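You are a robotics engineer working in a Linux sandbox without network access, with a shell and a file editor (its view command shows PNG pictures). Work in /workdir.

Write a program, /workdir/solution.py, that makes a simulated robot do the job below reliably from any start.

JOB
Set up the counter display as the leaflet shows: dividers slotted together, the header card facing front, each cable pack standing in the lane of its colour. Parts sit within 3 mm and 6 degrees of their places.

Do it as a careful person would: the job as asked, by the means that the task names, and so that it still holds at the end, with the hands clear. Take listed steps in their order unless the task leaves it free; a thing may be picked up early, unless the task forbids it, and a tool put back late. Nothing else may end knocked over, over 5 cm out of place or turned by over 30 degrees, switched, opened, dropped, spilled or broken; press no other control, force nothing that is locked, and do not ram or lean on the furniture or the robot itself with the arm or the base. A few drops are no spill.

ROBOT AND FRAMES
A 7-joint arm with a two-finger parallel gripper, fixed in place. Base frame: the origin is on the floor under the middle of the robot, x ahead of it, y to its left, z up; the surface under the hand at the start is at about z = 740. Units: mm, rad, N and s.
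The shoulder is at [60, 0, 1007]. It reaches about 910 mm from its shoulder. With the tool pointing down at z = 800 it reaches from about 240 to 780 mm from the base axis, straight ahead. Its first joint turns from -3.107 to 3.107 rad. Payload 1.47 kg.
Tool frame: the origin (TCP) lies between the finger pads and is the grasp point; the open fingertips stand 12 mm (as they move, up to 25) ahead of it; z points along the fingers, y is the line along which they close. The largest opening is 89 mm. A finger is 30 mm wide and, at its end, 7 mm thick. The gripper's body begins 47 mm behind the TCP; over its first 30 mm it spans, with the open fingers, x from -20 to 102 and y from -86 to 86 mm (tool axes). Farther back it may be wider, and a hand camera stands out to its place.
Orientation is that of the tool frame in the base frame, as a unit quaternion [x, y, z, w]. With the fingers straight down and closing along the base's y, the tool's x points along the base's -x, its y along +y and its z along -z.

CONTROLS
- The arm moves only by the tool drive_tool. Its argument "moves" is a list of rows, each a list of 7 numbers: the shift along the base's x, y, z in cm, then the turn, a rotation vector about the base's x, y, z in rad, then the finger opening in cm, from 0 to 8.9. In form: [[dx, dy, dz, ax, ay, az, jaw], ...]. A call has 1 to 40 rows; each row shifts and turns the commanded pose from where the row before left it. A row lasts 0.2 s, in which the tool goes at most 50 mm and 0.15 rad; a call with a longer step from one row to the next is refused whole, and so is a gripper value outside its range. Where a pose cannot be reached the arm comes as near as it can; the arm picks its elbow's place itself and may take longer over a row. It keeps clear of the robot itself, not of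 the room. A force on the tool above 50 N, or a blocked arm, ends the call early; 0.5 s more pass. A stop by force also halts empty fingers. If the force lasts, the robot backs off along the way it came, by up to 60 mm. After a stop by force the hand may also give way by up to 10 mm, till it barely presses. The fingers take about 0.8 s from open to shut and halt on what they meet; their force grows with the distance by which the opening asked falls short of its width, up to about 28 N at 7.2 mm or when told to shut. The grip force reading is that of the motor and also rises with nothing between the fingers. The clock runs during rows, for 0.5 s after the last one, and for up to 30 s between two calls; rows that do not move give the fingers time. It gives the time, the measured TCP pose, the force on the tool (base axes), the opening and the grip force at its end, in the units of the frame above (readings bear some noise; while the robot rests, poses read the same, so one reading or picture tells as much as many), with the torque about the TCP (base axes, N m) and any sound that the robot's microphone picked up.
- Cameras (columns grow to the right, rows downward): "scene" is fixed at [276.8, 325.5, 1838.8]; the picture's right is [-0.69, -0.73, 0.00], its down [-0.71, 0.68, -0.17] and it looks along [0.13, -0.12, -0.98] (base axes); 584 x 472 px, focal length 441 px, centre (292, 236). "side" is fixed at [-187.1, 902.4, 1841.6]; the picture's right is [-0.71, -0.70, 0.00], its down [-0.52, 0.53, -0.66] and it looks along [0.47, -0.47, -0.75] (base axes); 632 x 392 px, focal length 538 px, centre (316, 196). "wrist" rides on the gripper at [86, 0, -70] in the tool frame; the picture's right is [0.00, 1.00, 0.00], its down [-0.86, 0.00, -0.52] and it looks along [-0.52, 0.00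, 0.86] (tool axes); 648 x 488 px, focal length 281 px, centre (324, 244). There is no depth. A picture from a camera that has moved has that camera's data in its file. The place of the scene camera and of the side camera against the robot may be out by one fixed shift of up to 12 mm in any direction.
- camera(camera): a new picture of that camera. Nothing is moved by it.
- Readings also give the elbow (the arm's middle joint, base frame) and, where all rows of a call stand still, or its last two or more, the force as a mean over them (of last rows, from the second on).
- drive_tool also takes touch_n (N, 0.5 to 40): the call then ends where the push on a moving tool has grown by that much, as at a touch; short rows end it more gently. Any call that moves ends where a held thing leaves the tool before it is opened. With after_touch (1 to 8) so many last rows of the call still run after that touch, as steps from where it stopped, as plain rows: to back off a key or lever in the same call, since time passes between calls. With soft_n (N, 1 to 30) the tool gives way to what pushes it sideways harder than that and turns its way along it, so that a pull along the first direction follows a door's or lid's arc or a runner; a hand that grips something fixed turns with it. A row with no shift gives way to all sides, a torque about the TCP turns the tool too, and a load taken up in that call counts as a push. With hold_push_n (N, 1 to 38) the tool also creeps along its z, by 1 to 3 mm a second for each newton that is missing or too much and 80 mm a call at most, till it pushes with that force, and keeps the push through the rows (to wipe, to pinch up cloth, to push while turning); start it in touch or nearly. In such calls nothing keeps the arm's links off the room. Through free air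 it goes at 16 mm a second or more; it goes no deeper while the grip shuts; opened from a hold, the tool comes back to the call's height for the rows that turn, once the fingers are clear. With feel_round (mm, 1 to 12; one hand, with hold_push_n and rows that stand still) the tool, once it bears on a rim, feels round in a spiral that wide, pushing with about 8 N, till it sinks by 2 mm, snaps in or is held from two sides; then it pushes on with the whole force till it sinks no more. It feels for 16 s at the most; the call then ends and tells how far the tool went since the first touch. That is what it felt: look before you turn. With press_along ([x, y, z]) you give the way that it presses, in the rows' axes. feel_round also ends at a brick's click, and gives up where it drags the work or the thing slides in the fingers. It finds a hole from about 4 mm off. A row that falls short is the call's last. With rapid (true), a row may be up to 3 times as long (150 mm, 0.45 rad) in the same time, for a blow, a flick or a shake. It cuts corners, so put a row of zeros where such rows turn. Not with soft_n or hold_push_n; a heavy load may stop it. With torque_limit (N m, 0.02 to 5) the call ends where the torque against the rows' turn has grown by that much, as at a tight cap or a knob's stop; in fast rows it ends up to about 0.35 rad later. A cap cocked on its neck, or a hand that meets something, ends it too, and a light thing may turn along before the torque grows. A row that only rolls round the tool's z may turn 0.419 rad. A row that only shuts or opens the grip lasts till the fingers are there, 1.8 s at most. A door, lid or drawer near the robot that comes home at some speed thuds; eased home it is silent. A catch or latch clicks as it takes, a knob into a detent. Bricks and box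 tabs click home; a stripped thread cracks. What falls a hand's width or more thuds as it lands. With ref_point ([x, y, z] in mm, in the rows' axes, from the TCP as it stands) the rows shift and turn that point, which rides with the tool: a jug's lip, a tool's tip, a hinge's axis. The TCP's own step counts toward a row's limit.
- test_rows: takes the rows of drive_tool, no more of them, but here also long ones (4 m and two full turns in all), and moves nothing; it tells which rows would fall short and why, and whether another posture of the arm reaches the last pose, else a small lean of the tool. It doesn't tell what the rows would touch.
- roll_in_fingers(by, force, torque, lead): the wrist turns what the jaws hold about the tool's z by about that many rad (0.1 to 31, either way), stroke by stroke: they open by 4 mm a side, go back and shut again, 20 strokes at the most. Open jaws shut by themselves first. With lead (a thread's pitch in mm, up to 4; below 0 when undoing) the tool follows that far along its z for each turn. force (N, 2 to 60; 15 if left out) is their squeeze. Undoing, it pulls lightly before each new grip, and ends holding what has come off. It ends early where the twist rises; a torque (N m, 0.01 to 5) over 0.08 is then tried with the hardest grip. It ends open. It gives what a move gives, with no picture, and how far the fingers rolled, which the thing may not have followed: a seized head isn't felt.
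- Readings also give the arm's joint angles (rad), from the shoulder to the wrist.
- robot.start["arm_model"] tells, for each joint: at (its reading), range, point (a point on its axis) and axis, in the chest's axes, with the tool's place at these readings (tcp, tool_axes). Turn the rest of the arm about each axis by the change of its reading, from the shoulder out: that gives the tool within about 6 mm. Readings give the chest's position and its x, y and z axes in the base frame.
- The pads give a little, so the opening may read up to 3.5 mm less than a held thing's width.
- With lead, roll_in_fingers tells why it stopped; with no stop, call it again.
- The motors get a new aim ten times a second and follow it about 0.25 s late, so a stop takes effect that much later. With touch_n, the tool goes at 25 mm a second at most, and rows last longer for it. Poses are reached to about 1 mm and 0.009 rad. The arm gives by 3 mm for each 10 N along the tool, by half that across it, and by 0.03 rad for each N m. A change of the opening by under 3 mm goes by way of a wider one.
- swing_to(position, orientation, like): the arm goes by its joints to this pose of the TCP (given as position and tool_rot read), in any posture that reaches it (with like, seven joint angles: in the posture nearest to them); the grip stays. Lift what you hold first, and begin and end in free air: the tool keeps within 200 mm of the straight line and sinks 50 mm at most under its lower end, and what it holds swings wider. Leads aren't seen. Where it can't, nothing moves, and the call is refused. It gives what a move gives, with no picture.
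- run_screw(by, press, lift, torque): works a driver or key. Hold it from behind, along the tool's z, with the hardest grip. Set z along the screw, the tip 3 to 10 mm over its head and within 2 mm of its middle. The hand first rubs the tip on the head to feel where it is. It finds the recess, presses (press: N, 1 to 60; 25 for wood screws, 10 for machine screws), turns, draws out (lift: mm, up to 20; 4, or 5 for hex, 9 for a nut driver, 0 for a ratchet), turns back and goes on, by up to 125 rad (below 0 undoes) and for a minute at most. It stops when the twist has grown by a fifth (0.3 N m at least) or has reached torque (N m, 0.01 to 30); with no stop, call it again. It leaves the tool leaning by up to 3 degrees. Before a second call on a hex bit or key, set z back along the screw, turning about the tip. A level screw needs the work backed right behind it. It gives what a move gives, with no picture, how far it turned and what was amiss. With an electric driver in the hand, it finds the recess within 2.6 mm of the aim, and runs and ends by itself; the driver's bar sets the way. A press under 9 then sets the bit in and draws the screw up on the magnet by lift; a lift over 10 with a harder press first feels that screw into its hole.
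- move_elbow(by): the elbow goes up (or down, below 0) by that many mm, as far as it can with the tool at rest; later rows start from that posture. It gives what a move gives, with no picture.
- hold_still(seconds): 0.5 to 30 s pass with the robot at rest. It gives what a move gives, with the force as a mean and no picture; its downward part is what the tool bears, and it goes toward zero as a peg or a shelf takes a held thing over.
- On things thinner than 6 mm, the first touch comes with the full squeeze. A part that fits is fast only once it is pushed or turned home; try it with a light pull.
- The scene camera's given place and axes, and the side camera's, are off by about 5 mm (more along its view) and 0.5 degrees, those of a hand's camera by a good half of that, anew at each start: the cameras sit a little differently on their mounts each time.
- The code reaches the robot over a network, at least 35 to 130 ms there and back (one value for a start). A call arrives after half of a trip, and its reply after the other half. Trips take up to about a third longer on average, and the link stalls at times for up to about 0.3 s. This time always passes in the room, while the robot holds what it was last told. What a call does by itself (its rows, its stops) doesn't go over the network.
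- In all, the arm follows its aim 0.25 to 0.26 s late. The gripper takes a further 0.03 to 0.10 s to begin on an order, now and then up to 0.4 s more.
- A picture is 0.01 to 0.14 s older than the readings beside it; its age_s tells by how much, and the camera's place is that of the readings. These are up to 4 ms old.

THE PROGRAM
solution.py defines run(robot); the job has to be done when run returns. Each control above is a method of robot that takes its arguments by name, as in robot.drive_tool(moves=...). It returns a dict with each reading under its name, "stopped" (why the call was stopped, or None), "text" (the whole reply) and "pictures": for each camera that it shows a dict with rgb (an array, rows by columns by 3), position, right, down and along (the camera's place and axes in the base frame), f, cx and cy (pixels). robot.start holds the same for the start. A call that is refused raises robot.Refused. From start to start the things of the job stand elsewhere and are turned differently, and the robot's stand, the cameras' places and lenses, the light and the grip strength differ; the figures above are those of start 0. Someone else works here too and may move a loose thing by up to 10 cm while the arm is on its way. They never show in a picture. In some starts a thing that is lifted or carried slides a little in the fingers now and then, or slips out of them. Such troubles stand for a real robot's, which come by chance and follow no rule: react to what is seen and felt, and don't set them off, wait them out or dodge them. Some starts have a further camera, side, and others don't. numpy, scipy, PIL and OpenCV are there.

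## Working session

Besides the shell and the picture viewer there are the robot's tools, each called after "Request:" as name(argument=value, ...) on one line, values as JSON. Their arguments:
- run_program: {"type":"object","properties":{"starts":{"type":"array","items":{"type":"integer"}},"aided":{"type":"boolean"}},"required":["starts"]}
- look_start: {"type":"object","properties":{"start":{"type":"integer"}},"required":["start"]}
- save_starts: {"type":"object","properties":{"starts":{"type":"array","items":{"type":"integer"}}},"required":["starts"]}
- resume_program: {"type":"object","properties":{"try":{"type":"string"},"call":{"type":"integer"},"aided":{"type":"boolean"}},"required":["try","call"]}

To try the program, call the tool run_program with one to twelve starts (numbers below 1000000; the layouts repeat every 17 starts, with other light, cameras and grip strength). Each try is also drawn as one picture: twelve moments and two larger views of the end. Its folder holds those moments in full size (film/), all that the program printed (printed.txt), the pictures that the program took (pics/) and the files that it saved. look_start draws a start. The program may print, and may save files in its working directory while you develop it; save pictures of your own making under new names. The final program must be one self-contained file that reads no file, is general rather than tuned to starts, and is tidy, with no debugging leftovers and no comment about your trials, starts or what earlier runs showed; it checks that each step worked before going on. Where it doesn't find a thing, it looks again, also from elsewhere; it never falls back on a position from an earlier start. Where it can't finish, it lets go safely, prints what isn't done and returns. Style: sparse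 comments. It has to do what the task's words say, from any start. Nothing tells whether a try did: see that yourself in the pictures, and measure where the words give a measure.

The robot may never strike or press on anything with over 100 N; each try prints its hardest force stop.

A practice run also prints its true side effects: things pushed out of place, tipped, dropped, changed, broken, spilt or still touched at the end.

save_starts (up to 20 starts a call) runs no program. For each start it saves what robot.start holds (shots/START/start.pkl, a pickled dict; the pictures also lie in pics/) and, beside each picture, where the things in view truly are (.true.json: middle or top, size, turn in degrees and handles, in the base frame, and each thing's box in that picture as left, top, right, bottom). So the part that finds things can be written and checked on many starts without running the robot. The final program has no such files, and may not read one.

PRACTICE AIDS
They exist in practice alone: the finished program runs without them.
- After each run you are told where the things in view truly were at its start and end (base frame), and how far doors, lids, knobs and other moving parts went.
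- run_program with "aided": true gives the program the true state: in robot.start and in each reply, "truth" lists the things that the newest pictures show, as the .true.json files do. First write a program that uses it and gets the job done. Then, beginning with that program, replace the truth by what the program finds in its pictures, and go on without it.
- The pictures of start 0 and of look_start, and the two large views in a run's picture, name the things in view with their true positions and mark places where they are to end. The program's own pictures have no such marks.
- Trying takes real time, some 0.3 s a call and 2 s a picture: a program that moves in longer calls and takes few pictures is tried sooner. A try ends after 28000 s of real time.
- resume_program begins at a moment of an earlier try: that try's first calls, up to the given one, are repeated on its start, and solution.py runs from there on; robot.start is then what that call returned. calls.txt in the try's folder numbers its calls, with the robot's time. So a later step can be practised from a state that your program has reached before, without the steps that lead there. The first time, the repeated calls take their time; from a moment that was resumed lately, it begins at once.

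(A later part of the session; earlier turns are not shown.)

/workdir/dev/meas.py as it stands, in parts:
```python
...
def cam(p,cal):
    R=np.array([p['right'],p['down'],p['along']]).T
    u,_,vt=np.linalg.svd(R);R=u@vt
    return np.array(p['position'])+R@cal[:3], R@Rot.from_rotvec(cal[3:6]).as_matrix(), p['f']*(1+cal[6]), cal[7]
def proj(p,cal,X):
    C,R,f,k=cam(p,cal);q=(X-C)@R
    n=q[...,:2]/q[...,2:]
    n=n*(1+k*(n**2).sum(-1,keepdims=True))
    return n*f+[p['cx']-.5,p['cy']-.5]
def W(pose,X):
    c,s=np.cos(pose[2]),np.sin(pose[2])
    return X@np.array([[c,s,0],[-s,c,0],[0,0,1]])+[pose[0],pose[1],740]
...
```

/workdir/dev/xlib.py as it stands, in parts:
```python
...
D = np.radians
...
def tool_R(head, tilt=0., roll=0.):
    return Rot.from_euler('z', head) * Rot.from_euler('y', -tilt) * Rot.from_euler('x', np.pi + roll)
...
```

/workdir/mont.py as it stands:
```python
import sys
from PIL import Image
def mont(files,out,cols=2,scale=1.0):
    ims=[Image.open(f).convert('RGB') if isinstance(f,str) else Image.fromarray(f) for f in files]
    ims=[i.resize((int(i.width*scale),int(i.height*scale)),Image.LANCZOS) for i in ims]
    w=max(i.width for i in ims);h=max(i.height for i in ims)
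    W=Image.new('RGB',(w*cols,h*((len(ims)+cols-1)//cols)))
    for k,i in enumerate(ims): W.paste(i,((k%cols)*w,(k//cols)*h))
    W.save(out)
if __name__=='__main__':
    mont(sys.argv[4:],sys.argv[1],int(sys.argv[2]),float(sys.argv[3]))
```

View /tmp/m.png

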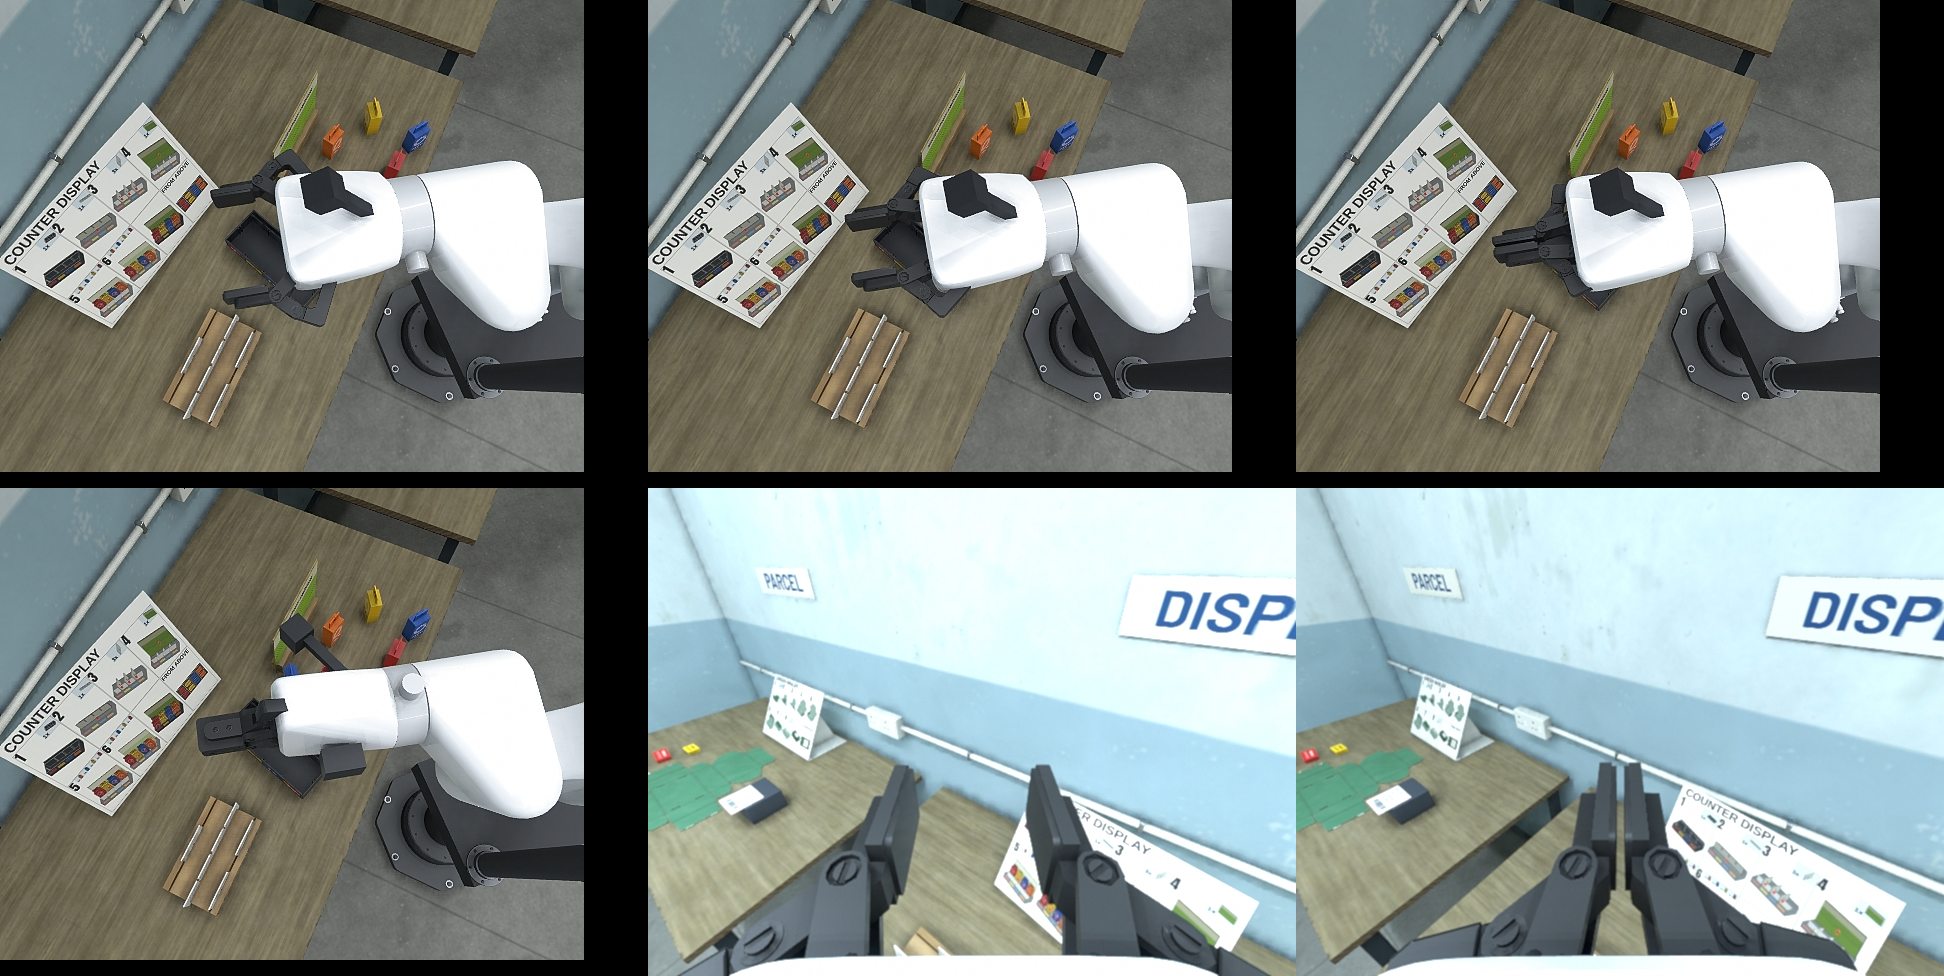

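```bash
cd /workdir; cat > dev/chk.py <<'E'
import sys; sys.path.insert(0,'/workdir/dev')
from meas import *
L=pickle.load(open('/workdir/runs/005_start4/log.pkl','rb'))
L=[r for r in L if 'wrist' in r['pictures']][:20]
Q=[r['pictures']['wrist'] for r in L]
cal=np.array([-.2,-.1,1.5,.0008,-.0007,.0086,0,0]);pose=np.array([309.2,522.2,-2.6455])
g0=cv2.cvtColor(Q[0]['rgb'],cv2.COLOR_RGB2GRAY)
# points with known depth: table plane and rim plane
C,R,f,_=cam(Q[0],cal)
uv=np.array([(u,v) for u in range(30,620,20) for v in range(25,280,20)],np.float32)
d=np.c_[(uv-[323.5,243.5])/f,np.ones(len(uv))]@R.T;X=C+d*((740-C[2])/d[:,2:])
loc=(X-[*pose[:2],740])@Rot.from_euler('z',pose[2]).as_matrix()
X=X[((abs(loc[:,0])>175)|(loc[:,1]<-80))&(uv[:,0]<520)]
rim=[(x+s,y,44.8) for x in(-60,0,60) for s in (-3.5,3.5) for y in(-45,)]+[(s*119,y,44.8) for s in(-1,1) for y in(-47,-7.4,-.3)]+[(0,38,44.8)]
X=np.r_[X,W(pose,np.array(rim))];w=np.ones(len(X));w[-len(rim):]=3
uv0=proj(Q[0],cal,X).astype(np.float32)
cm=[(0,0,0)]+[(k,0,0) for k in(1,2,3,4,3,2,1,0)]+[(0,0,0)]*7+[(0,0,-z) for z in(6,12,18,24)]
for q,r,c in zip(Q,L,cm):
    g=cv2.cvtColor(q['rgb'],cv2.COLOR_RGB2GRAY)
    uv1,st,_=cv2.calcOpticalFlowPyrLK(g0,g,uv0,proj(q,cal,X).astype(np.float32),winSize=(15,15),maxLevel=1,flags=cv2.OPTFLOW_USE_INITIAL_FLOW)
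    s=least_squares(lambda x:((proj(q,cal+np.r_[x,0,0],X)-uv1)*w[:,None]).ravel(),np.zeros(6),loss='soft_l1',f_scale=.1,x_scale='jac')
    def tcp(cc,qq):
        C,R,_,_=cam(qq,cc);return C+R@np.array([0,37.3,104.4]),R
    t0,R0=tcp(cal,Q[0]);t1,R1=tcp(cal,q);t2,R2=tcp(cal+np.r_[s.x,0,0],q)
    print(c,'read',(t1-t0-c).round(1),(Rot.from_matrix(R1@R0.T).as_rotvec()*1e3).round(1),'true',(t2-t0-c).round(1),(Rot.from_matrix(R2@R0.T).as_rotvec()*1e3).round(1),np.median(abs(s.fun)).round(2))
E
python3 dev/chk.py
```

```text
(0, 0, 0) read [0. 0. 0.] [0. 0. 0.] true [ 0. -0. -0.] [0. 0. 0.] 0.0
(1, 0, 0) read [-1.1 -0.3 -1.4] [ 0.4 -0.4  0.1] true [-1.  -0.1 -1.1] [ 1.1 -0.6  0.2] 0.24
(2, 0, 0) read [-2.  -0.3 -1.4] [ 0.4 -0.5 -0. ] true [-2.1  0.1 -0.8] [-1.9 -2.5  0. ] 1.7
(3, 0, 0) read [-2.1 -0.5 -2.4] [ 0.  -0.3  0.2] true [-2.1 -0.5 -2.2] [-0.  -0.8  0.3] 0.15
(4, 0, 0) read [-1.8 -1.  -1. ] [ 0.8 -0.6 -0.1] true [-1.9 -0.8 -0.9] [ 1.2 -1.   0.1] 0.63
(3, 0, 0) read [-3.2 -0.2 -1. ] [ 0.2 -0.3  0.1] true [-6.7  1.1  0.8] [-20.7 -38.3  -4.5] 24.97
(2, 0, 0) read [-2.5 -0.5 -1.4] [ 0.5 -0.7  0.1] true [-0.7 -2.5 -3.1] [33.5 20.3  2.6] 69.88
(1, 0, 0) read [-3.7 -1.2 -2.9] [ 0.4 -0.3  0.1] true [-3.5 -0.7 -2.3] [-1.2 -0.8  0.7] 0.74
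(0, 0, 0) read [-2.6 -1.2 -2.9] [ 0.3 -0.3 -0. ] true [-2.9 -0.3 -1.8] [-7.5 -6.4 -0.2] 7.13
(0, 0, 0) read [-2.8 -0.8 -3.8] [ 0.3 -0.   0.4] true [-1.2 -2.7 -5.1] [34.1 18.4  1.7] 56.27
(0, 0, 0) read [-1.7 -0.8 -2.4] [0.7 0.2 0.6] true [-1.5 -0.8 -1.5] [3.2 0.7 0.9] 1.43
(0, 0, 0) read [-1.3 -0.8 -2.2] [ 0.4 -0.7  0.1] true [ 0.2 -1.9 -3.1] [18.9 11.3  1. ] 53.95
(0, 0, 0) read [-2.8 -1.8 -1.7] [0.4 0.1 0.4] true [-2.6 -1.9 -1.6] [3.1 1.3 1.2] 2.98
(0, 0, 0) read [-3.3 -1.7 -1.2] [ 0.9 -0.2  0.1] true [-7.5 -0.1  1. ] [-26.8 -46.8  -3.5] 30.14
(0, 0, 0) read [-1.3 -1.8 -1.8] [-0.1 -0.4  0.1] true [-3.1 -0.2  0.1] [-22.1 -22.2  -3.2] 21.75
(0, 0, 0) read [-2.9 -1.1 -2.8] [ 0.6 -0.3 -0.2] true [-2.8 -1.4 -2.8] [2.  0.9 0. ] 1.7
(0, 0, -6) read [-2.8 -1.5 -3.1] [0.4 0.2 0. ] true [ 0.1 -5.4 -6.8] [66.6 39.9  1.8] 96.57
(0, 0, -12) read [-2.6 -0.6 -2.4] [ 0.5 -0.1  0.2] true [-5.6  1.5  0.9] [-41.1 -41.6  -2. ] 26.66
(0, 0, -18) read [-3.5 -0.5 -2.2] [ 0.2 -0.   0.2] true [-3.6 -0.2 -1.9] [-1.5 -1.3  0.3] 2.0
(0, 0, -24) read [-3.6 -0.6 -3.3] [ 0.2  0.1 -0.3] true [-3.4 -0.5 -3.4] [ 1.7  1.4 -0.1] 0.63
```

```bash
cd /workdir
cat > dev/grip.py <<'E'
import sys; sys.path.insert(0,'/workdir/dev'); sys.path.insert(0,'/workdir')
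from meas import *
from mont import mont
L=pickle.load(open('/workdir/runs/005_start4/log.pkl','rb'))
S=[r for r in L if 'scene' in r['pictures']]
print([list(r.keys()) for r in S][:1])
poses=[([166.3,588.3,1393.8],0),([165.9,592.8,1394],0),([166.8,593.5,1394.6],0),([167,593.4,1395.8],1)]
from xlib import tool_R
az=np.arctan2(592,107.4);out=[]
for r,(p,turn) in zip(S,poses):
    q=r['pictures']['scene'];R=tool_R(az,np.pi/2)
    sc=4
    a,b=np.meshgrid(np.arange(-190,40,1/sc),np.arange(110,-110,-1/sc))
    X=np.array(p)+R.apply(np.stack([0*a,b,a],-1).reshape(-1,3)).reshape(a.shape+(3,))
    uv=proj(q,np.zeros(8),X).astype(np.float32)
    im=cv2.remap(q['rgb'],uv[...,0],uv[...,1],cv2.INTER_CUBIC);im=(255*(im/255)**.7).astype(np.uint8)
    for v in range(-180,40,20):
        cv2.putText(im,str(v),((v+190)*sc-12,12),0,.45,(255,0,0))
    for w in range(-100,110,20): cv2.putText(im,str(w),(0,(110-w)*sc+4),0,.45,(255,0,0))
    for v in range(-180,40,10):
        for w in range(-100,110,10): cv2.circle(im,((v+190)*sc,(110-w)*sc),1,(255,0,0),-1)
    out.append(im)
mont(out[1:2]+out[3:],'/tmp/m.png',2)
E
python3 dev/grip.py
```

```text
[['stopped', 'text', 'taken', 'pictures']]
```

View /tmp/m.png

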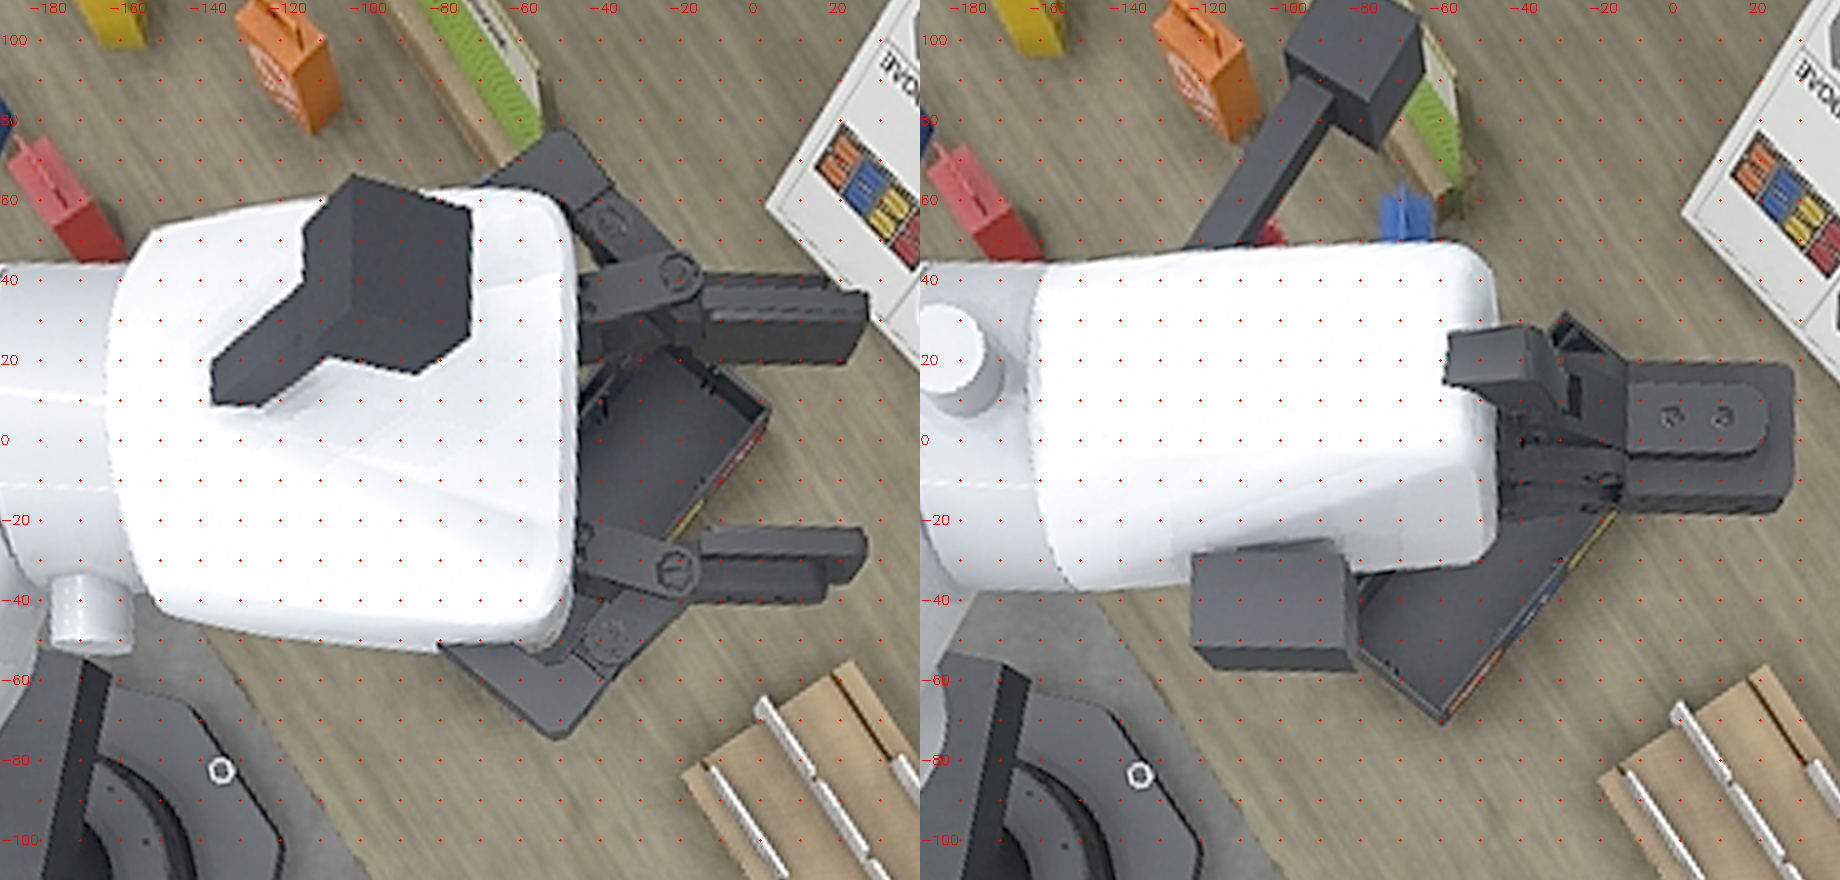

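```bash
cd /workdir
cat > /tmp/r.py <<'E'
import sys,json; sys.path.insert(0,'/workdir/dev')
from xlib import *
def reach(p,R):
    z=R.apply([0,0,1]);r=p-247*z-[60,0,1007];a=r@z
    return np.hypot(a,np.linalg.norm(r-a*z)-76)
for s in (0,3,4,6,10,11):
    for o in json.load(open(f'shots/{s}/pics/000_scene.true.json'))['things']:
        if 'divider' in o['name'] or 'card' in o['name']:
            c=np.array(o['centre']);y=D(o['yaw']);e=np.array([np.cos(y),np.sin(y),0])
            if e@(c-[60,0,0])<0:e=-e
            h=np.arctan2(e[1],e[0]);off=20 if 'short' in o['name'] else 0
            top=o['foot_top_z'][1];out=[]
            for t in (0,10,20,30,40,50):
                R=tool_R(h,D(t));tip=np.array([c[0],c[1],top-18])-off*e;p=tip-24*R.apply([0,0,1])
                out.append((round(reach(p,R)),round(reach(p+[0,0,60],R))))
            print(s,o['name'],round(e@(c-[60,0,0])),out)
E
python3 /tmp/r.py
```

```text
0 long divider 580 [(659, 666), (623, 628), (590, 594), (562, 563), (540, 538), (525, 519)]
0 short divider 640 [(663, 670), (624, 630), (589, 592), (559, 559), (535, 533), (519, 512)]
0 short divider 520 [(566, 573), (530, 536), (497, 502), (470, 471), (449, 447), (435, 429)]
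0 short divider 580 [(676, 682), (642, 647), (611, 614), (584, 586), (564, 562), (550, 544)]
0 header card 0 [(473, 497), (474, 497), (476, 498), (480, 500), (486, 503), (493, 506)]
3 long divider 522 [(660, 667), (628, 633), (598, 602), (574, 575), (554, 553), (541, 536)]
3 short divider 582 [(656, 663), (621, 626), (589, 592), (562, 563), (540, 538), (526, 520)]
3 short divider 462 [(570, 577), (538, 545), (510, 515), (487, 489), (469, 468), (458, 453)]
3 short divider 523 [(684, 690), (653, 659), (626, 630), (603, 605), (586, 584), (574, 569)]
3 header card 57 [(539, 560), (535, 556), (533, 552), (532, 549), (533, 548), (536, 547)]
4 long divider 472 [(663, 670), (634, 640), (608, 612), (586, 588), (570, 569), (559, 554)]
4 short divider 532 [(653, 660), (621, 626), (592, 596), (568, 569), (549, 547), (536, 531)]
4 short divider 413 [(575, 583), (548, 554), (524, 529), (504, 506), (490, 489), (481, 477)]
4 short divider 472 [(691, 697), (664, 670), (640, 644), (621, 623), (606, 605), (596, 592)]
4 header card 107 [(593, 612), (585, 604), (580, 597), (575, 591), (573, 587), (573, 583)]
6 long divider 472 [(703, 709), (675, 681), (651, 655), (630, 632), (615, 614), (604, 600)]
6 short divider 532 [(690, 696), (659, 665), (632, 636), (609, 610), (591, 590), (579, 574)]
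6 short divider 412 [(616, 623), (590, 596), (567, 572), (549, 551), (536, 535), (527, 523)]
6 short divider 472 [(732, 737), (706, 711), (683, 687), (665, 667), (651, 650), (641, 638)]
6 header card 108 [(641, 659), (634, 651), (628, 645), (624, 639), (622, 635), (622, 632)]
10 long divider 423 [(594, 601), (565, 571), (539, 544), (518, 521), (503, 502), (493, 488)]
10 short divider 482 [(583, 591), (551, 557), (522, 527), (498, 500), (480, 479), (468, 463)]
10 short divider 363 [(505, 514), (478, 486), (455, 461), (437, 440), (424, 423), (417, 412)]
10 short divider 422 [(621, 628), (595, 601), (572, 576), (553, 555), (539, 539), (531, 527)]
10 header card 158 [(556, 577), (544, 564), (534, 553), (526, 543), (520, 534), (517, 528)]
11 long divider 580 [(725, 730), (691, 696), (661, 664), (635, 637), (615, 614), (601, 596)]
11 short divider 640 [(722, 728), (686, 691), (653, 657), (625, 626), (603, 601), (588, 583)]
11 short divider 520 [(633, 639), (600, 606), (571, 575), (546, 548), (528, 526), (515, 510)]
11 short divider 580 [(746, 752), (714, 719), (686, 690), (662, 664), (644, 642), (631, 626)]
11 header card 0 [(568, 588), (568, 588), (570, 589), (574, 591), (579, 593), (585, 595)]
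```

```bash
cd /workdir
cat > dev/p1_base.py <<'E'
"""Sets up the counter display: dividers, header card, back row of packs, front row."""
import cv2
import numpy as np
from scipy.optimize import least_squares
from scipy.spatial.transform import Rotation

rad = np.radians
TABLE = 740.0
SHOULDER = np.array([60.0, 0.0, 1007.0])
UP = np.array([0.0, 0.0, 1.0])


class Trouble(Exception):
    """A step did not go as planned."""


def frame(at=(0, 0, 0), turn=(0, 0, 0)):
    T = np.eye(4)
    T[:3, :3] = Rotation.from_rotvec(turn).as_matrix()
    T[:3, 3] = at
    return T


def upright(x, y, z, yaw):
    return frame((x, y, z), (0, 0, yaw))


def inv(T):
    out = np.eye(4)
    out[:3, :3] = T[:3, :3].T
    out[:3, 3] = -T[:3, 3] @ T[:3, :3]
    return out


def apply(T, points):
    return np.asarray(points, float) @ T[:3, :3].T + T[:3, 3]


def shifted(T, by):
    return frame(by) @ T


def at_height(T, z):
    return shifted(T, UP * (z - T[2, 3]))


def turn_of(T):
    return Rotation.from_matrix(T[:3, :3]).as_rotvec()


def yaw_of(T):
    return np.arctan2(-T[0, 1], T[1, 1])


def wrap(angle, period=2 * np.pi):
    return (angle + period / 2) % period - period / 2


def azimuth(p):
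    return np.arctan2(p[1] - SHOULDER[1], p[0] - SHOULDER[0])


def hand(at, heading, tilt=0.0):
    """Tool pose: camera side toward `heading`, fingers swung that way by `tilt`."""
    return upright(*at, heading) @ frame(turn=(0, -tilt, 0)) @ frame(turn=(np.pi, 0, 0))


def tip_ahead(opening):
    """How far the fingertips stand ahead of the TCP."""
    return np.sqrt(55.0 ** 2 - (opening / 2 - 9.0) ** 2) - 30.0


def stretch(T):
    """Shoulder-to-wrist distance that a tool pose needs; the arm has 648 mm."""
    r = apply(T, (0, 0, -247)) - SHOULDER
    along = r @ T[:3, 2]
    return np.hypot(along, np.linalg.norm(r - along * T[:3, 2]) - 76)


E
cat > dev/p2_arm.py <<'E'
class Arm:
    def __init__(self, robot):
        self.robot = robot
        self.take(robot.start)
        self.aim = self.pose
        self.jaw = min(self.opening, 89.0)

    def take(self, reply):
        self.reply = reply
        self.pose = frame(reply["position"], Rotation.from_quat(reply["tool_rot"]).as_rotvec())
        self.force = np.array(reply["contact_force"], float)
        self.opening = reply["grip_width"]
        self.roll = reply["joint angles"][6]

    def rows(self, start, goal, spin, step, turn=0.13):
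        """Rows on an arc about the shoulder, the hand turning by `spin` about the vertical."""
        a, b = start[:3, 3] - SHOULDER, goal[:3, 3] - SHOULDER
        a = np.array([np.hypot(*a[:2]), azimuth(start[:3, 3]), a[2]])
        b = np.array([np.hypot(*b[:2]), azimuth(goal[:3, 3]), b[2]])
        lean = turn_of(inv(start) @ frame(turn=UP * -spin) @ goal)
        length = np.linalg.norm((b - a) * (1, max(a[0], b[0]), 1))
        count = int(max(1, np.ceil(length / step), np.ceil((abs(spin) + np.linalg.norm(lean)) / turn)))
        poses = []
        for t in np.linspace(0, 1, count + 1):
            r, angle, z = a + t * (b - a)
            T = frame(turn=UP * spin * t) @ start @ frame(turn=lean * t)
            T[:3, 3] = SHOULDER + (r * np.cos(angle), r * np.sin(angle), z)
            poses.append(T)
        return [[*map(float, (q[:3, 3] - p[:3, 3]) / 10), *map(float, turn_of(q @ inv(p))), self.jaw / 10]
                for p, q in zip(poses, poses[1:])]

    def spins(self, start, goal, roll):
        """The ways round to a pose, with the last joint's likely angle, best first."""
        spin = wrap(yaw_of(goal) - yaw_of(start))
        swing = azimuth(goal[:3, 3]) - azimuth(start[:3, 3])
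        ways = [(s, roll + swing - s) for s in (spin, spin - np.copysign(2 * np.pi, spin))]
        return sorted(ways, key=lambda way: max(abs(way[1]), 2.6) + 0.06 * abs(way[0]))

    def route(self, goals):
        """Turns that take the arm through all the poses, or None where it can't."""
        def search(start, roll, rest, rows):
            if not rest:
                reply = self.robot.test_rows(moves=rows)
                return None if "would fall short" in reply else []
            for spin, angle in self.spins(start, rest[0], roll):
                more = rows + self.rows(start, rest[0], spin, 160, 0.9)
                if abs(angle) < 3.9 and len(more) <= 40 and sum(np.linalg.norm(r[3:6]) for r in more) < 12.4:
                    found = search(rest[0], angle, rest[1:], more)
                    if found is not None:
                        return [spin] + found
            return None
        if max(map(stretch, goals)) > 647:
            return None
        return search(self.aim, self.roll, list(goals), [])

    def drive(self, rows, goal, **options):
        for first in range(0, len(rows), 40):
            self.take(self.robot.drive_tool(moves=rows[first:first + 40], **options))
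            if self.reply["stopped"]:
                self.aim = self.pose
                return False
        self.aim = goal
        return True

    def step(self, goal, step=10.0, turn=0.05, **options):
        """A short move; tells whether it ran to its end."""
        return self.drive(self.rows(self.aim, goal, wrap(yaw_of(goal) - yaw_of(self.aim)), step, turn),
                          goal, **options)

    def travel(self, *goals, step=40.0):
        spins = self.route(goals)
        if spins is None:
            raise Trouble("a pose is out of reach")
        rows = []
        for start, goal, spin in zip((self.aim,) + goals, goals, spins):
            rows += self.rows(start, goal, spin, step)
        if not self.drive(rows, goals[-1]):
            raise Trouble(f"the arm was stopped: {self.reply['stopped']}")
        if np.linalg.norm(self.pose[:3, 3] - self.aim[:3, 3]) > 6:
            self.aim = self.pose
            raise Trouble("the arm fell short")

    def grip(self, opening):
        self.jaw = float(opening)
        self.drive([[0, 0, 0, 0, 0, 0, self.jaw / 10]], self.aim)


E
cat > dev/e4.py <<'E'
import pickle
def run(robot):
    a = Arm(robot); log = []
    w = robot.start['pictures']['wrist']
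    mount = inv(a.pose) @ frame(w['position'], Rotation.from_matrix(np.array([w['right'], w['down'], w['along']]).T).as_rotvec())
    def pic(tag):
        r = robot.camera(camera='wrist')
        log.append(dict(tag=tag, pic=r['pictures']['wrist'], opening=a.opening, pose=a.pose, truth=r.get('truth'), joints=a.reply['joint angles'], elbow=a.reply['elbow']))
    def eye(target, heading, tilt, dist):
        T = hand((0, 0, 0), heading, tilt); C = T @ mount
        return shifted(T, np.array(target) - dist * C[:3, 2] - C[:3, 3])
    def tryv(tag, *T):
        try: a.travel(*T); pic(tag)
        except Trouble as e: print(tag, e)
    a.travel(at_height(a.pose, 1090))
    a.jaw = 20
    for az in rad([-55, -20, 15, 50, 85]):
        tryv('survey', eye((60 + 500 * np.cos(az), 500 * np.sin(az), TABLE), az + np.pi / 2, rad(25), 460))
    T = {}
    for t in robot.start['truth']: T.setdefault(t['name'], []).append(t)
    s = T['display stand'][0]; az = azimuth(s['centre'])
    for h in rad([135, 45, -45, -135]):
        tryv('stand', eye(s['centre'], az + h, 0, 270))
    for o in T['long divider'] + T['short divider'] + T['header card']:
        c = np.array(o['centre']); y = rad(o['yaw']); e = np.array([np.cos(y), np.sin(y), 0])
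        if e @ (c - SHOULDER) < 0: e = -e
        h = np.arctan2(e[1], e[0]); off = 25 if 'short' in o['name'] else 0
        for t in rad([15, 30, 40, 50, 60]):
            G = hand((0, 0, 0), h, t); G = shifted(G, np.array([c[0], c[1], o['foot_top_z'][1] + 30]) - off * e - 25 * G[:3, 2])
            if stretch(G) < 640: break
        if 'card' in o['name']: a.travel(at_height(a.aim, 1000) if stretch(at_height(a.aim, 1000)) < 640 else hand((350, 450, 1000), yaw_of(a.aim), .3))
        tryv(o['name'], G)
    P = [t for k in T if 'pack' in k for t in T[k]]
    a.travel(hand((*(np.mean([p['centre'] for p in P], 0)[:2]), 1020), yaw_of(a.aim)))
    a.jaw = 60
    for p in P[::3]:
        h = rad(p['yaw'] - 90)
        tryv(p['name'], hand((*p['centre'][:2], 1000), h, rad(-12)))
    for l in log[5:]:
        for t in l['truth'] or []:
            if t['name'] == 'leaflet': T['leaflet'] = [t]
    for l in log[:5]:
        for t in l['truth'] or []:
            if t['name'] == 'leaflet': T['leaflet'] = [t]
    pickle.dump((log, T), open('log.pkl', 'wb'))
E
cat dev/p1_base.py dev/p2_arm.py dev/e4.py > solution.py
```

```text
(no output)
```

Request:
run_program(starts=[23,28], aided=true)

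```text
start 23: the program ran to its end; ended at 71 s after 58 calls; force stops 0; side effects: none; picture: runs/006_start23/film.png
truly, at the start (base frame, mm): display stand middle [314.0, 501.0, 769.0], turned -27.0 degrees; long divider middle [163.0, 771.0, 770.0], turned -45.0 degrees; short divider middle [85.0, 778.0, 770.0], turned -45.0 degrees; short divider middle [170.0, 693.0, 770.0], turned -45.0 degrees; short divider middle [198.0, 806.0, 770.0], turned -45.0 degrees; header card middle [622.0, 409.0, 831.0], turned -45.0 degrees; red cable pack middle [431.0, 346.0, 791.0], turned -55.0 degrees; red cable pack middle [510.0, 278.0, 791.0], turned -29.0 degrees; yellow cable pack middle [293.0, 339.0, 791.0], turned -39.0 degrees; yellow cable pack middle [583.0, 239.0, 791.0], turned -38.0 degrees; blue cable pack middle [575.0, 148.0, 791.0], turned -133.0 degrees; blue cable pack middle [525.0, 415.0, 791.0], turned -72.0 degrees; orange cable pack middle [595.0, 308.0, 791.0], turned -40.0 degrees; orange cable pack middle [422.0, 251.0, 791.0], turned -26.0 degrees
truly, at the end (base frame, mm): display stand middle [314.0, 501.0, 769.0], turned -27.0 degrees; long divider middle [163.0, 771.0, 770.0], turned -45.0 degrees; short divider middle [85.0, 778.0, 770.0], turned -45.0 degrees; short divider middle [170.0, 693.0, 770.0], turned -45.0 degrees; short divider middle [198.0, 806.0, 770.0], turned -45.0 degrees; header card middle [622.0, 409.0, 831.0], turned -45.0 degrees; red cable pack middle [431.0, 346.0, 791.0], turned -55.0 degrees; red cable pack middle [510.0, 278.0, 791.0], turned -29.0 degrees; yellow cable pack middle [293.0, 339.0, 791.0], turned -39.0 degrees; yellow cable pack middle [583.0, 239.0, 791.0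], turned -38.0 degrees; blue cable pack middle [575.0, 148.0, 791.0], turned -133.0 degrees; blue cable pack middle [525.0, 415.0, 791.0], turned -72.0 degrees; orange cable pack middle [595.0, 308.0, 791.0], turned -40.0 degrees; orange cable pack middle [422.0, 251.0, 791.0], turned -26.0 degrees

start 28: the program ran to its end; ended at 80 s after 58 calls; force stops 0; side effects: none; picture: runs/006_start28/film.png
truly, at the start (base frame, mm): display stand middle [542.0, 288.0, 769.0], turned -118.0 degrees; long divider middle [610.0, 580.0, 770.0], turned -90.0 degrees; short divider middle [560.0, 640.0, 770.0], turned -90.0 degrees; short divider middle [560.0, 520.0, 770.0], turned -90.0 degrees; short divider middle [660.0, 580.0, 770.0], turned -90.0 degrees; header card middle [679.0, 0.0, 831.0], turned -90.0 degrees; red cable pack middle [554.0, 36.0, 791.0], turned -101.0 degrees; red cable pack middle [483.0, -54.0, 791.0], turned -83.0 degrees; yellow cable pack middle [472.0, 103.0, 791.0], turned -77.0 degrees; yellow cable pack middle [554.0, -108.0, 791.0], turned -96.0 degrees; blue cable pack middle [456.0, -122.0, 791.0], turned -73.0 degrees; blue cable pack middle [558.0, 99.0, 791.0], turned 6.0 degrees; orange cable pack middle [620.0, 39.0, 791.0], turned -85.0 degrees; orange cable pack middle [497.0, 21.0, 791.0], turned -76.0 degrees
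truly, at the end (base frame, mm): display stand middle [542.0, 288.0, 769.0], turned -118.0 degrees; long divider middle [610.0, 580.0, 770.0], turned -90.0 degrees; short divider middle [560.0, 640.0, 770.0], turned -90.0 degrees; short divider middle [560.0, 520.0, 770.0], turned -90.0 degrees; short divider middle [660.0, 580.0, 770.0], turned -90.0 degrees; header card middle [679.0, 0.0, 831.0], turned -90.0 degrees; red cable pack middle [554.0, 36.0, 791.0], turned -101.0 degrees; red cable pack middle [483.0, -54.0, 791.0], turned -83.0 degrees; yellow cable pack middle [472.0, 103.0, 791.0], turned -77.0 degrees; yellow cable pack middle [554.0, -108.0, 791.0], turned -96.0 degrees; blue cable pack middle [456.0, -122.0, 791.0], turned -73.0 degrees; blue cable pack middle [558.0, 99.0, 791.0], turned 6.0 degrees; orange cable pack middle [620.0, 39.0, 791.0], turned -85.0 degrees; orange cable pack middle [497.0, 21.0, 791.0], turned -76.0 degrees
```

```bash
cd /workdir; cat > /tmp/v.py <<'E'
import sys,pickle; sys.path.insert(0,'/workdir')
from mont import mont
log,T=pickle.load(open(sys.argv[1]+'/log.pkl','rb'))
print(T.get('leaflet'))
for l in log: print(l['tag'],l['joints'],l['elbow'])
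mont([l['pic']['rgb'] for l in log][:16],'/tmp/m.png',4,.72)
E
python3 /tmp/v.py runs/006_start23
```

```text
[{'name': 'leaflet', 'centre': [373.0, 918.0, 873.0], 'size': [420.0, 193.0, 265.0], 'yaw': -30.0, 'tilt': 0, 'foot_top_z': [740.0, 1005.0]}]
survey [-0.215, 0.25, -1.101, 1.532, 0.627, 1.651, -1.93] [141.6, -66.9, 1284.9]
survey [0.201, 0.171, -0.834, 1.567, 0.543, 1.592, -1.88] [149.3, -22.0, 1294.5]
survey [0.586, 0.155, -0.592, 1.552, 0.508, 1.585, -1.862] [149.7, 24.3, 1287.6]
survey [0.888, 0.117, -0.236, 1.571, 0.449, 1.555, -1.815] [122.4, 58.3, 1291.6]
survey [1.171, 0.126, 0.119, 1.559, 0.41, 1.552, -1.787] [88.1, 82.2, 1293.8]
stand [1.201, 0.225, -0.023, 1.866, 0.01, 1.052, -2.281] [102.5, 109.2, 1281.7]
stand [1.333, 0.485, -0.216, 1.504, 0.108, 1.162, -0.791] [112.7, 172.5, 1240.4]
stand [1.435, 0.532, -0.524, 1.504, 0.281, 1.182, 0.548] [109.3, 182.3, 1236.8]
stand [1.794, 0.288, -0.84, 1.899, 0.25, 1.056, 2.107] [70.4, 123.8, 1276.5]
long divider [1.157, 1.103, 0.351, 0.859, 0.176, 0.953, -1.164] [157.7, 268.0, 1093.8]
short divider [1.19, 0.962, 0.368, 1.138, 0.187, 0.785, -1.108] [139.9, 255.8, 1133.2]
short divider [1.157, 0.764, 0.225, 1.344, 0.094, 0.911, -1.1] [145.4, 224.4, 1183.3]
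short divider [0.958, 1.25, 0.562, 0.796, 0.386, 0.894, -1.489] [206.5, 257.2, 1056.0]
header card [1.197, 1.103, -1.079, 0.768, 0.4, 1.482, 1.342] [200.9, 236.5, 1117.4]
red cable pack [1.21, -0.051, -0.44, 2.066, -0.072, 0.913, -2.95] [94.5, 21.3, 1300.2]
yellow cable pack [1.428, 0.492, -1.267, 1.726, 0.66, 1.161, 2.234] [130.0, 146.5, 1260.1]
orange cable pack [1.339, 0.621, -1.148, 1.529, 0.723, 1.216, 2.372] [148.3, 171.4, 1236.7]
```

View /tmp/m.png

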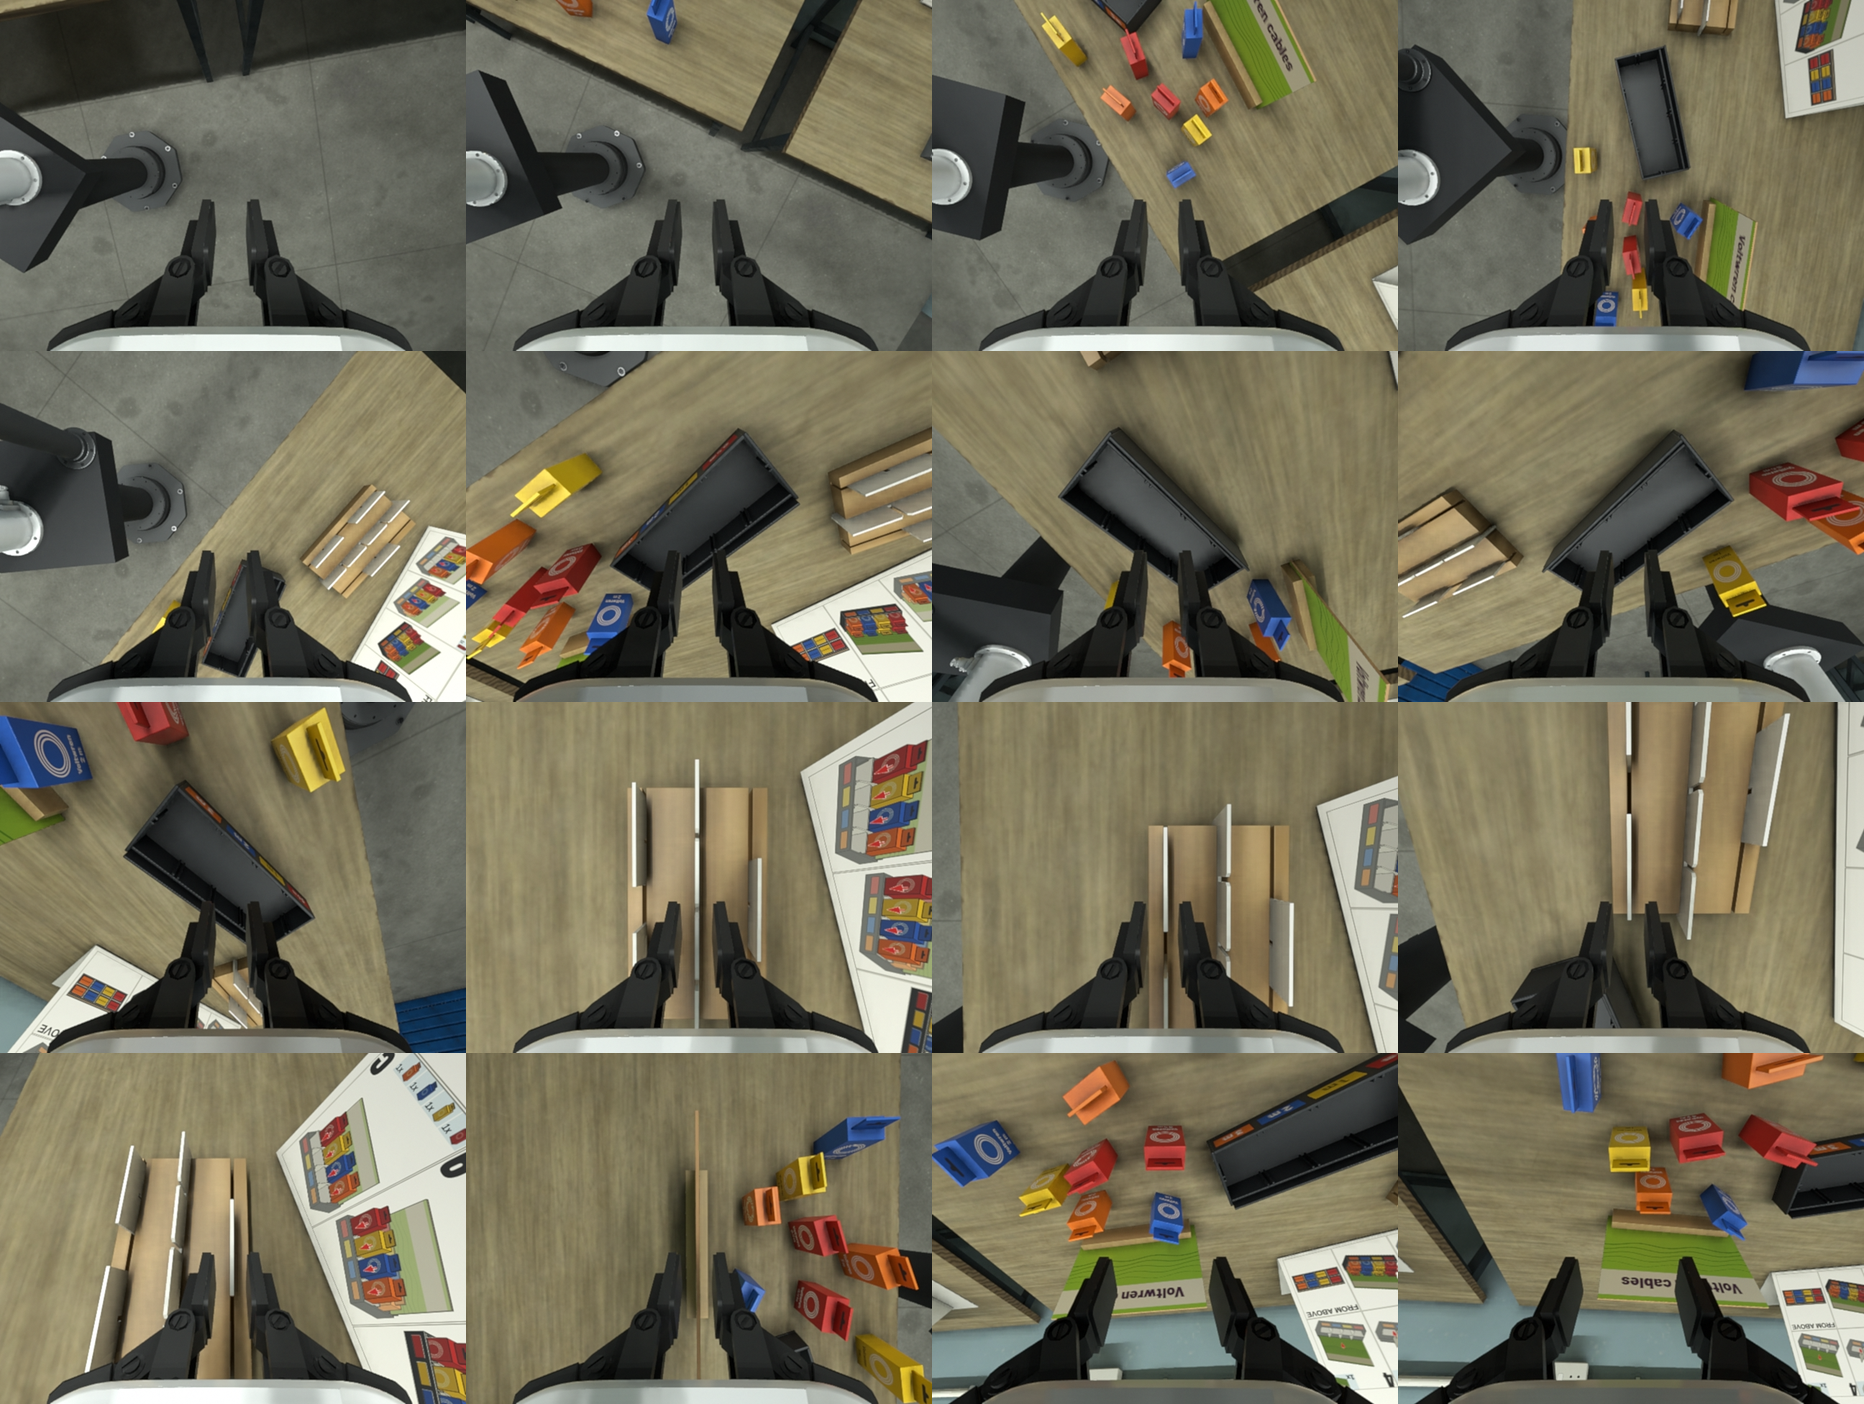

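```bash
cd /workdir; python3 - <<'E'
s=open('dev/e4.py').read()
s=s.replace("rad([-55, -20, 15, 50, 85])","rad([-50, -25, 0, 25, 50, 75, 100])")
s=s.replace("a.jaw = 20\n","a.jaw = 89\n")
s=s.replace("eye(s['centre'], az + h, 0, 270)","eye(s['centre'], az + h, 0, 250)")
s=s.replace("""    for o in T['long divider']""","""    a.jaw = 24
    for o in T['long divider']""")
s=s.replace("""G = hand((0, 0, 0), h, t); G = shifted(G, np.array([c[0], c[1], o['foot_top_z'][1] + 30]) - off * e - 25 * G[:3, 2])""",
"""G = eye([c[0], c[1], o['foot_top_z'][1]] - off * e, h, t, 190 if off else 230 if 'long' in o['name'] else 170)""")
s=s.replace("rad([15, 30, 40, 50, 60])","rad([0, 15, 30, 40, 50, 60])")
s=s.replace("""    P = [t for""","""    n = np.array([np.sin(y), -np.cos(y), 0])
    tryv('cardfront', eye(c + [0, 0, 20], np.arctan2(n[1], n[0]) + .35, rad(-5), 290))
    P = [t for""")
s=s.replace("log[5:]","log[7:]").replace("log[:5]","log[:7]")
open('dev/e4.py','w').write(s)
E
cat dev/p1_base.py dev/p2_arm.py dev/e4.py > solution.py
```

```text
(no output)
```

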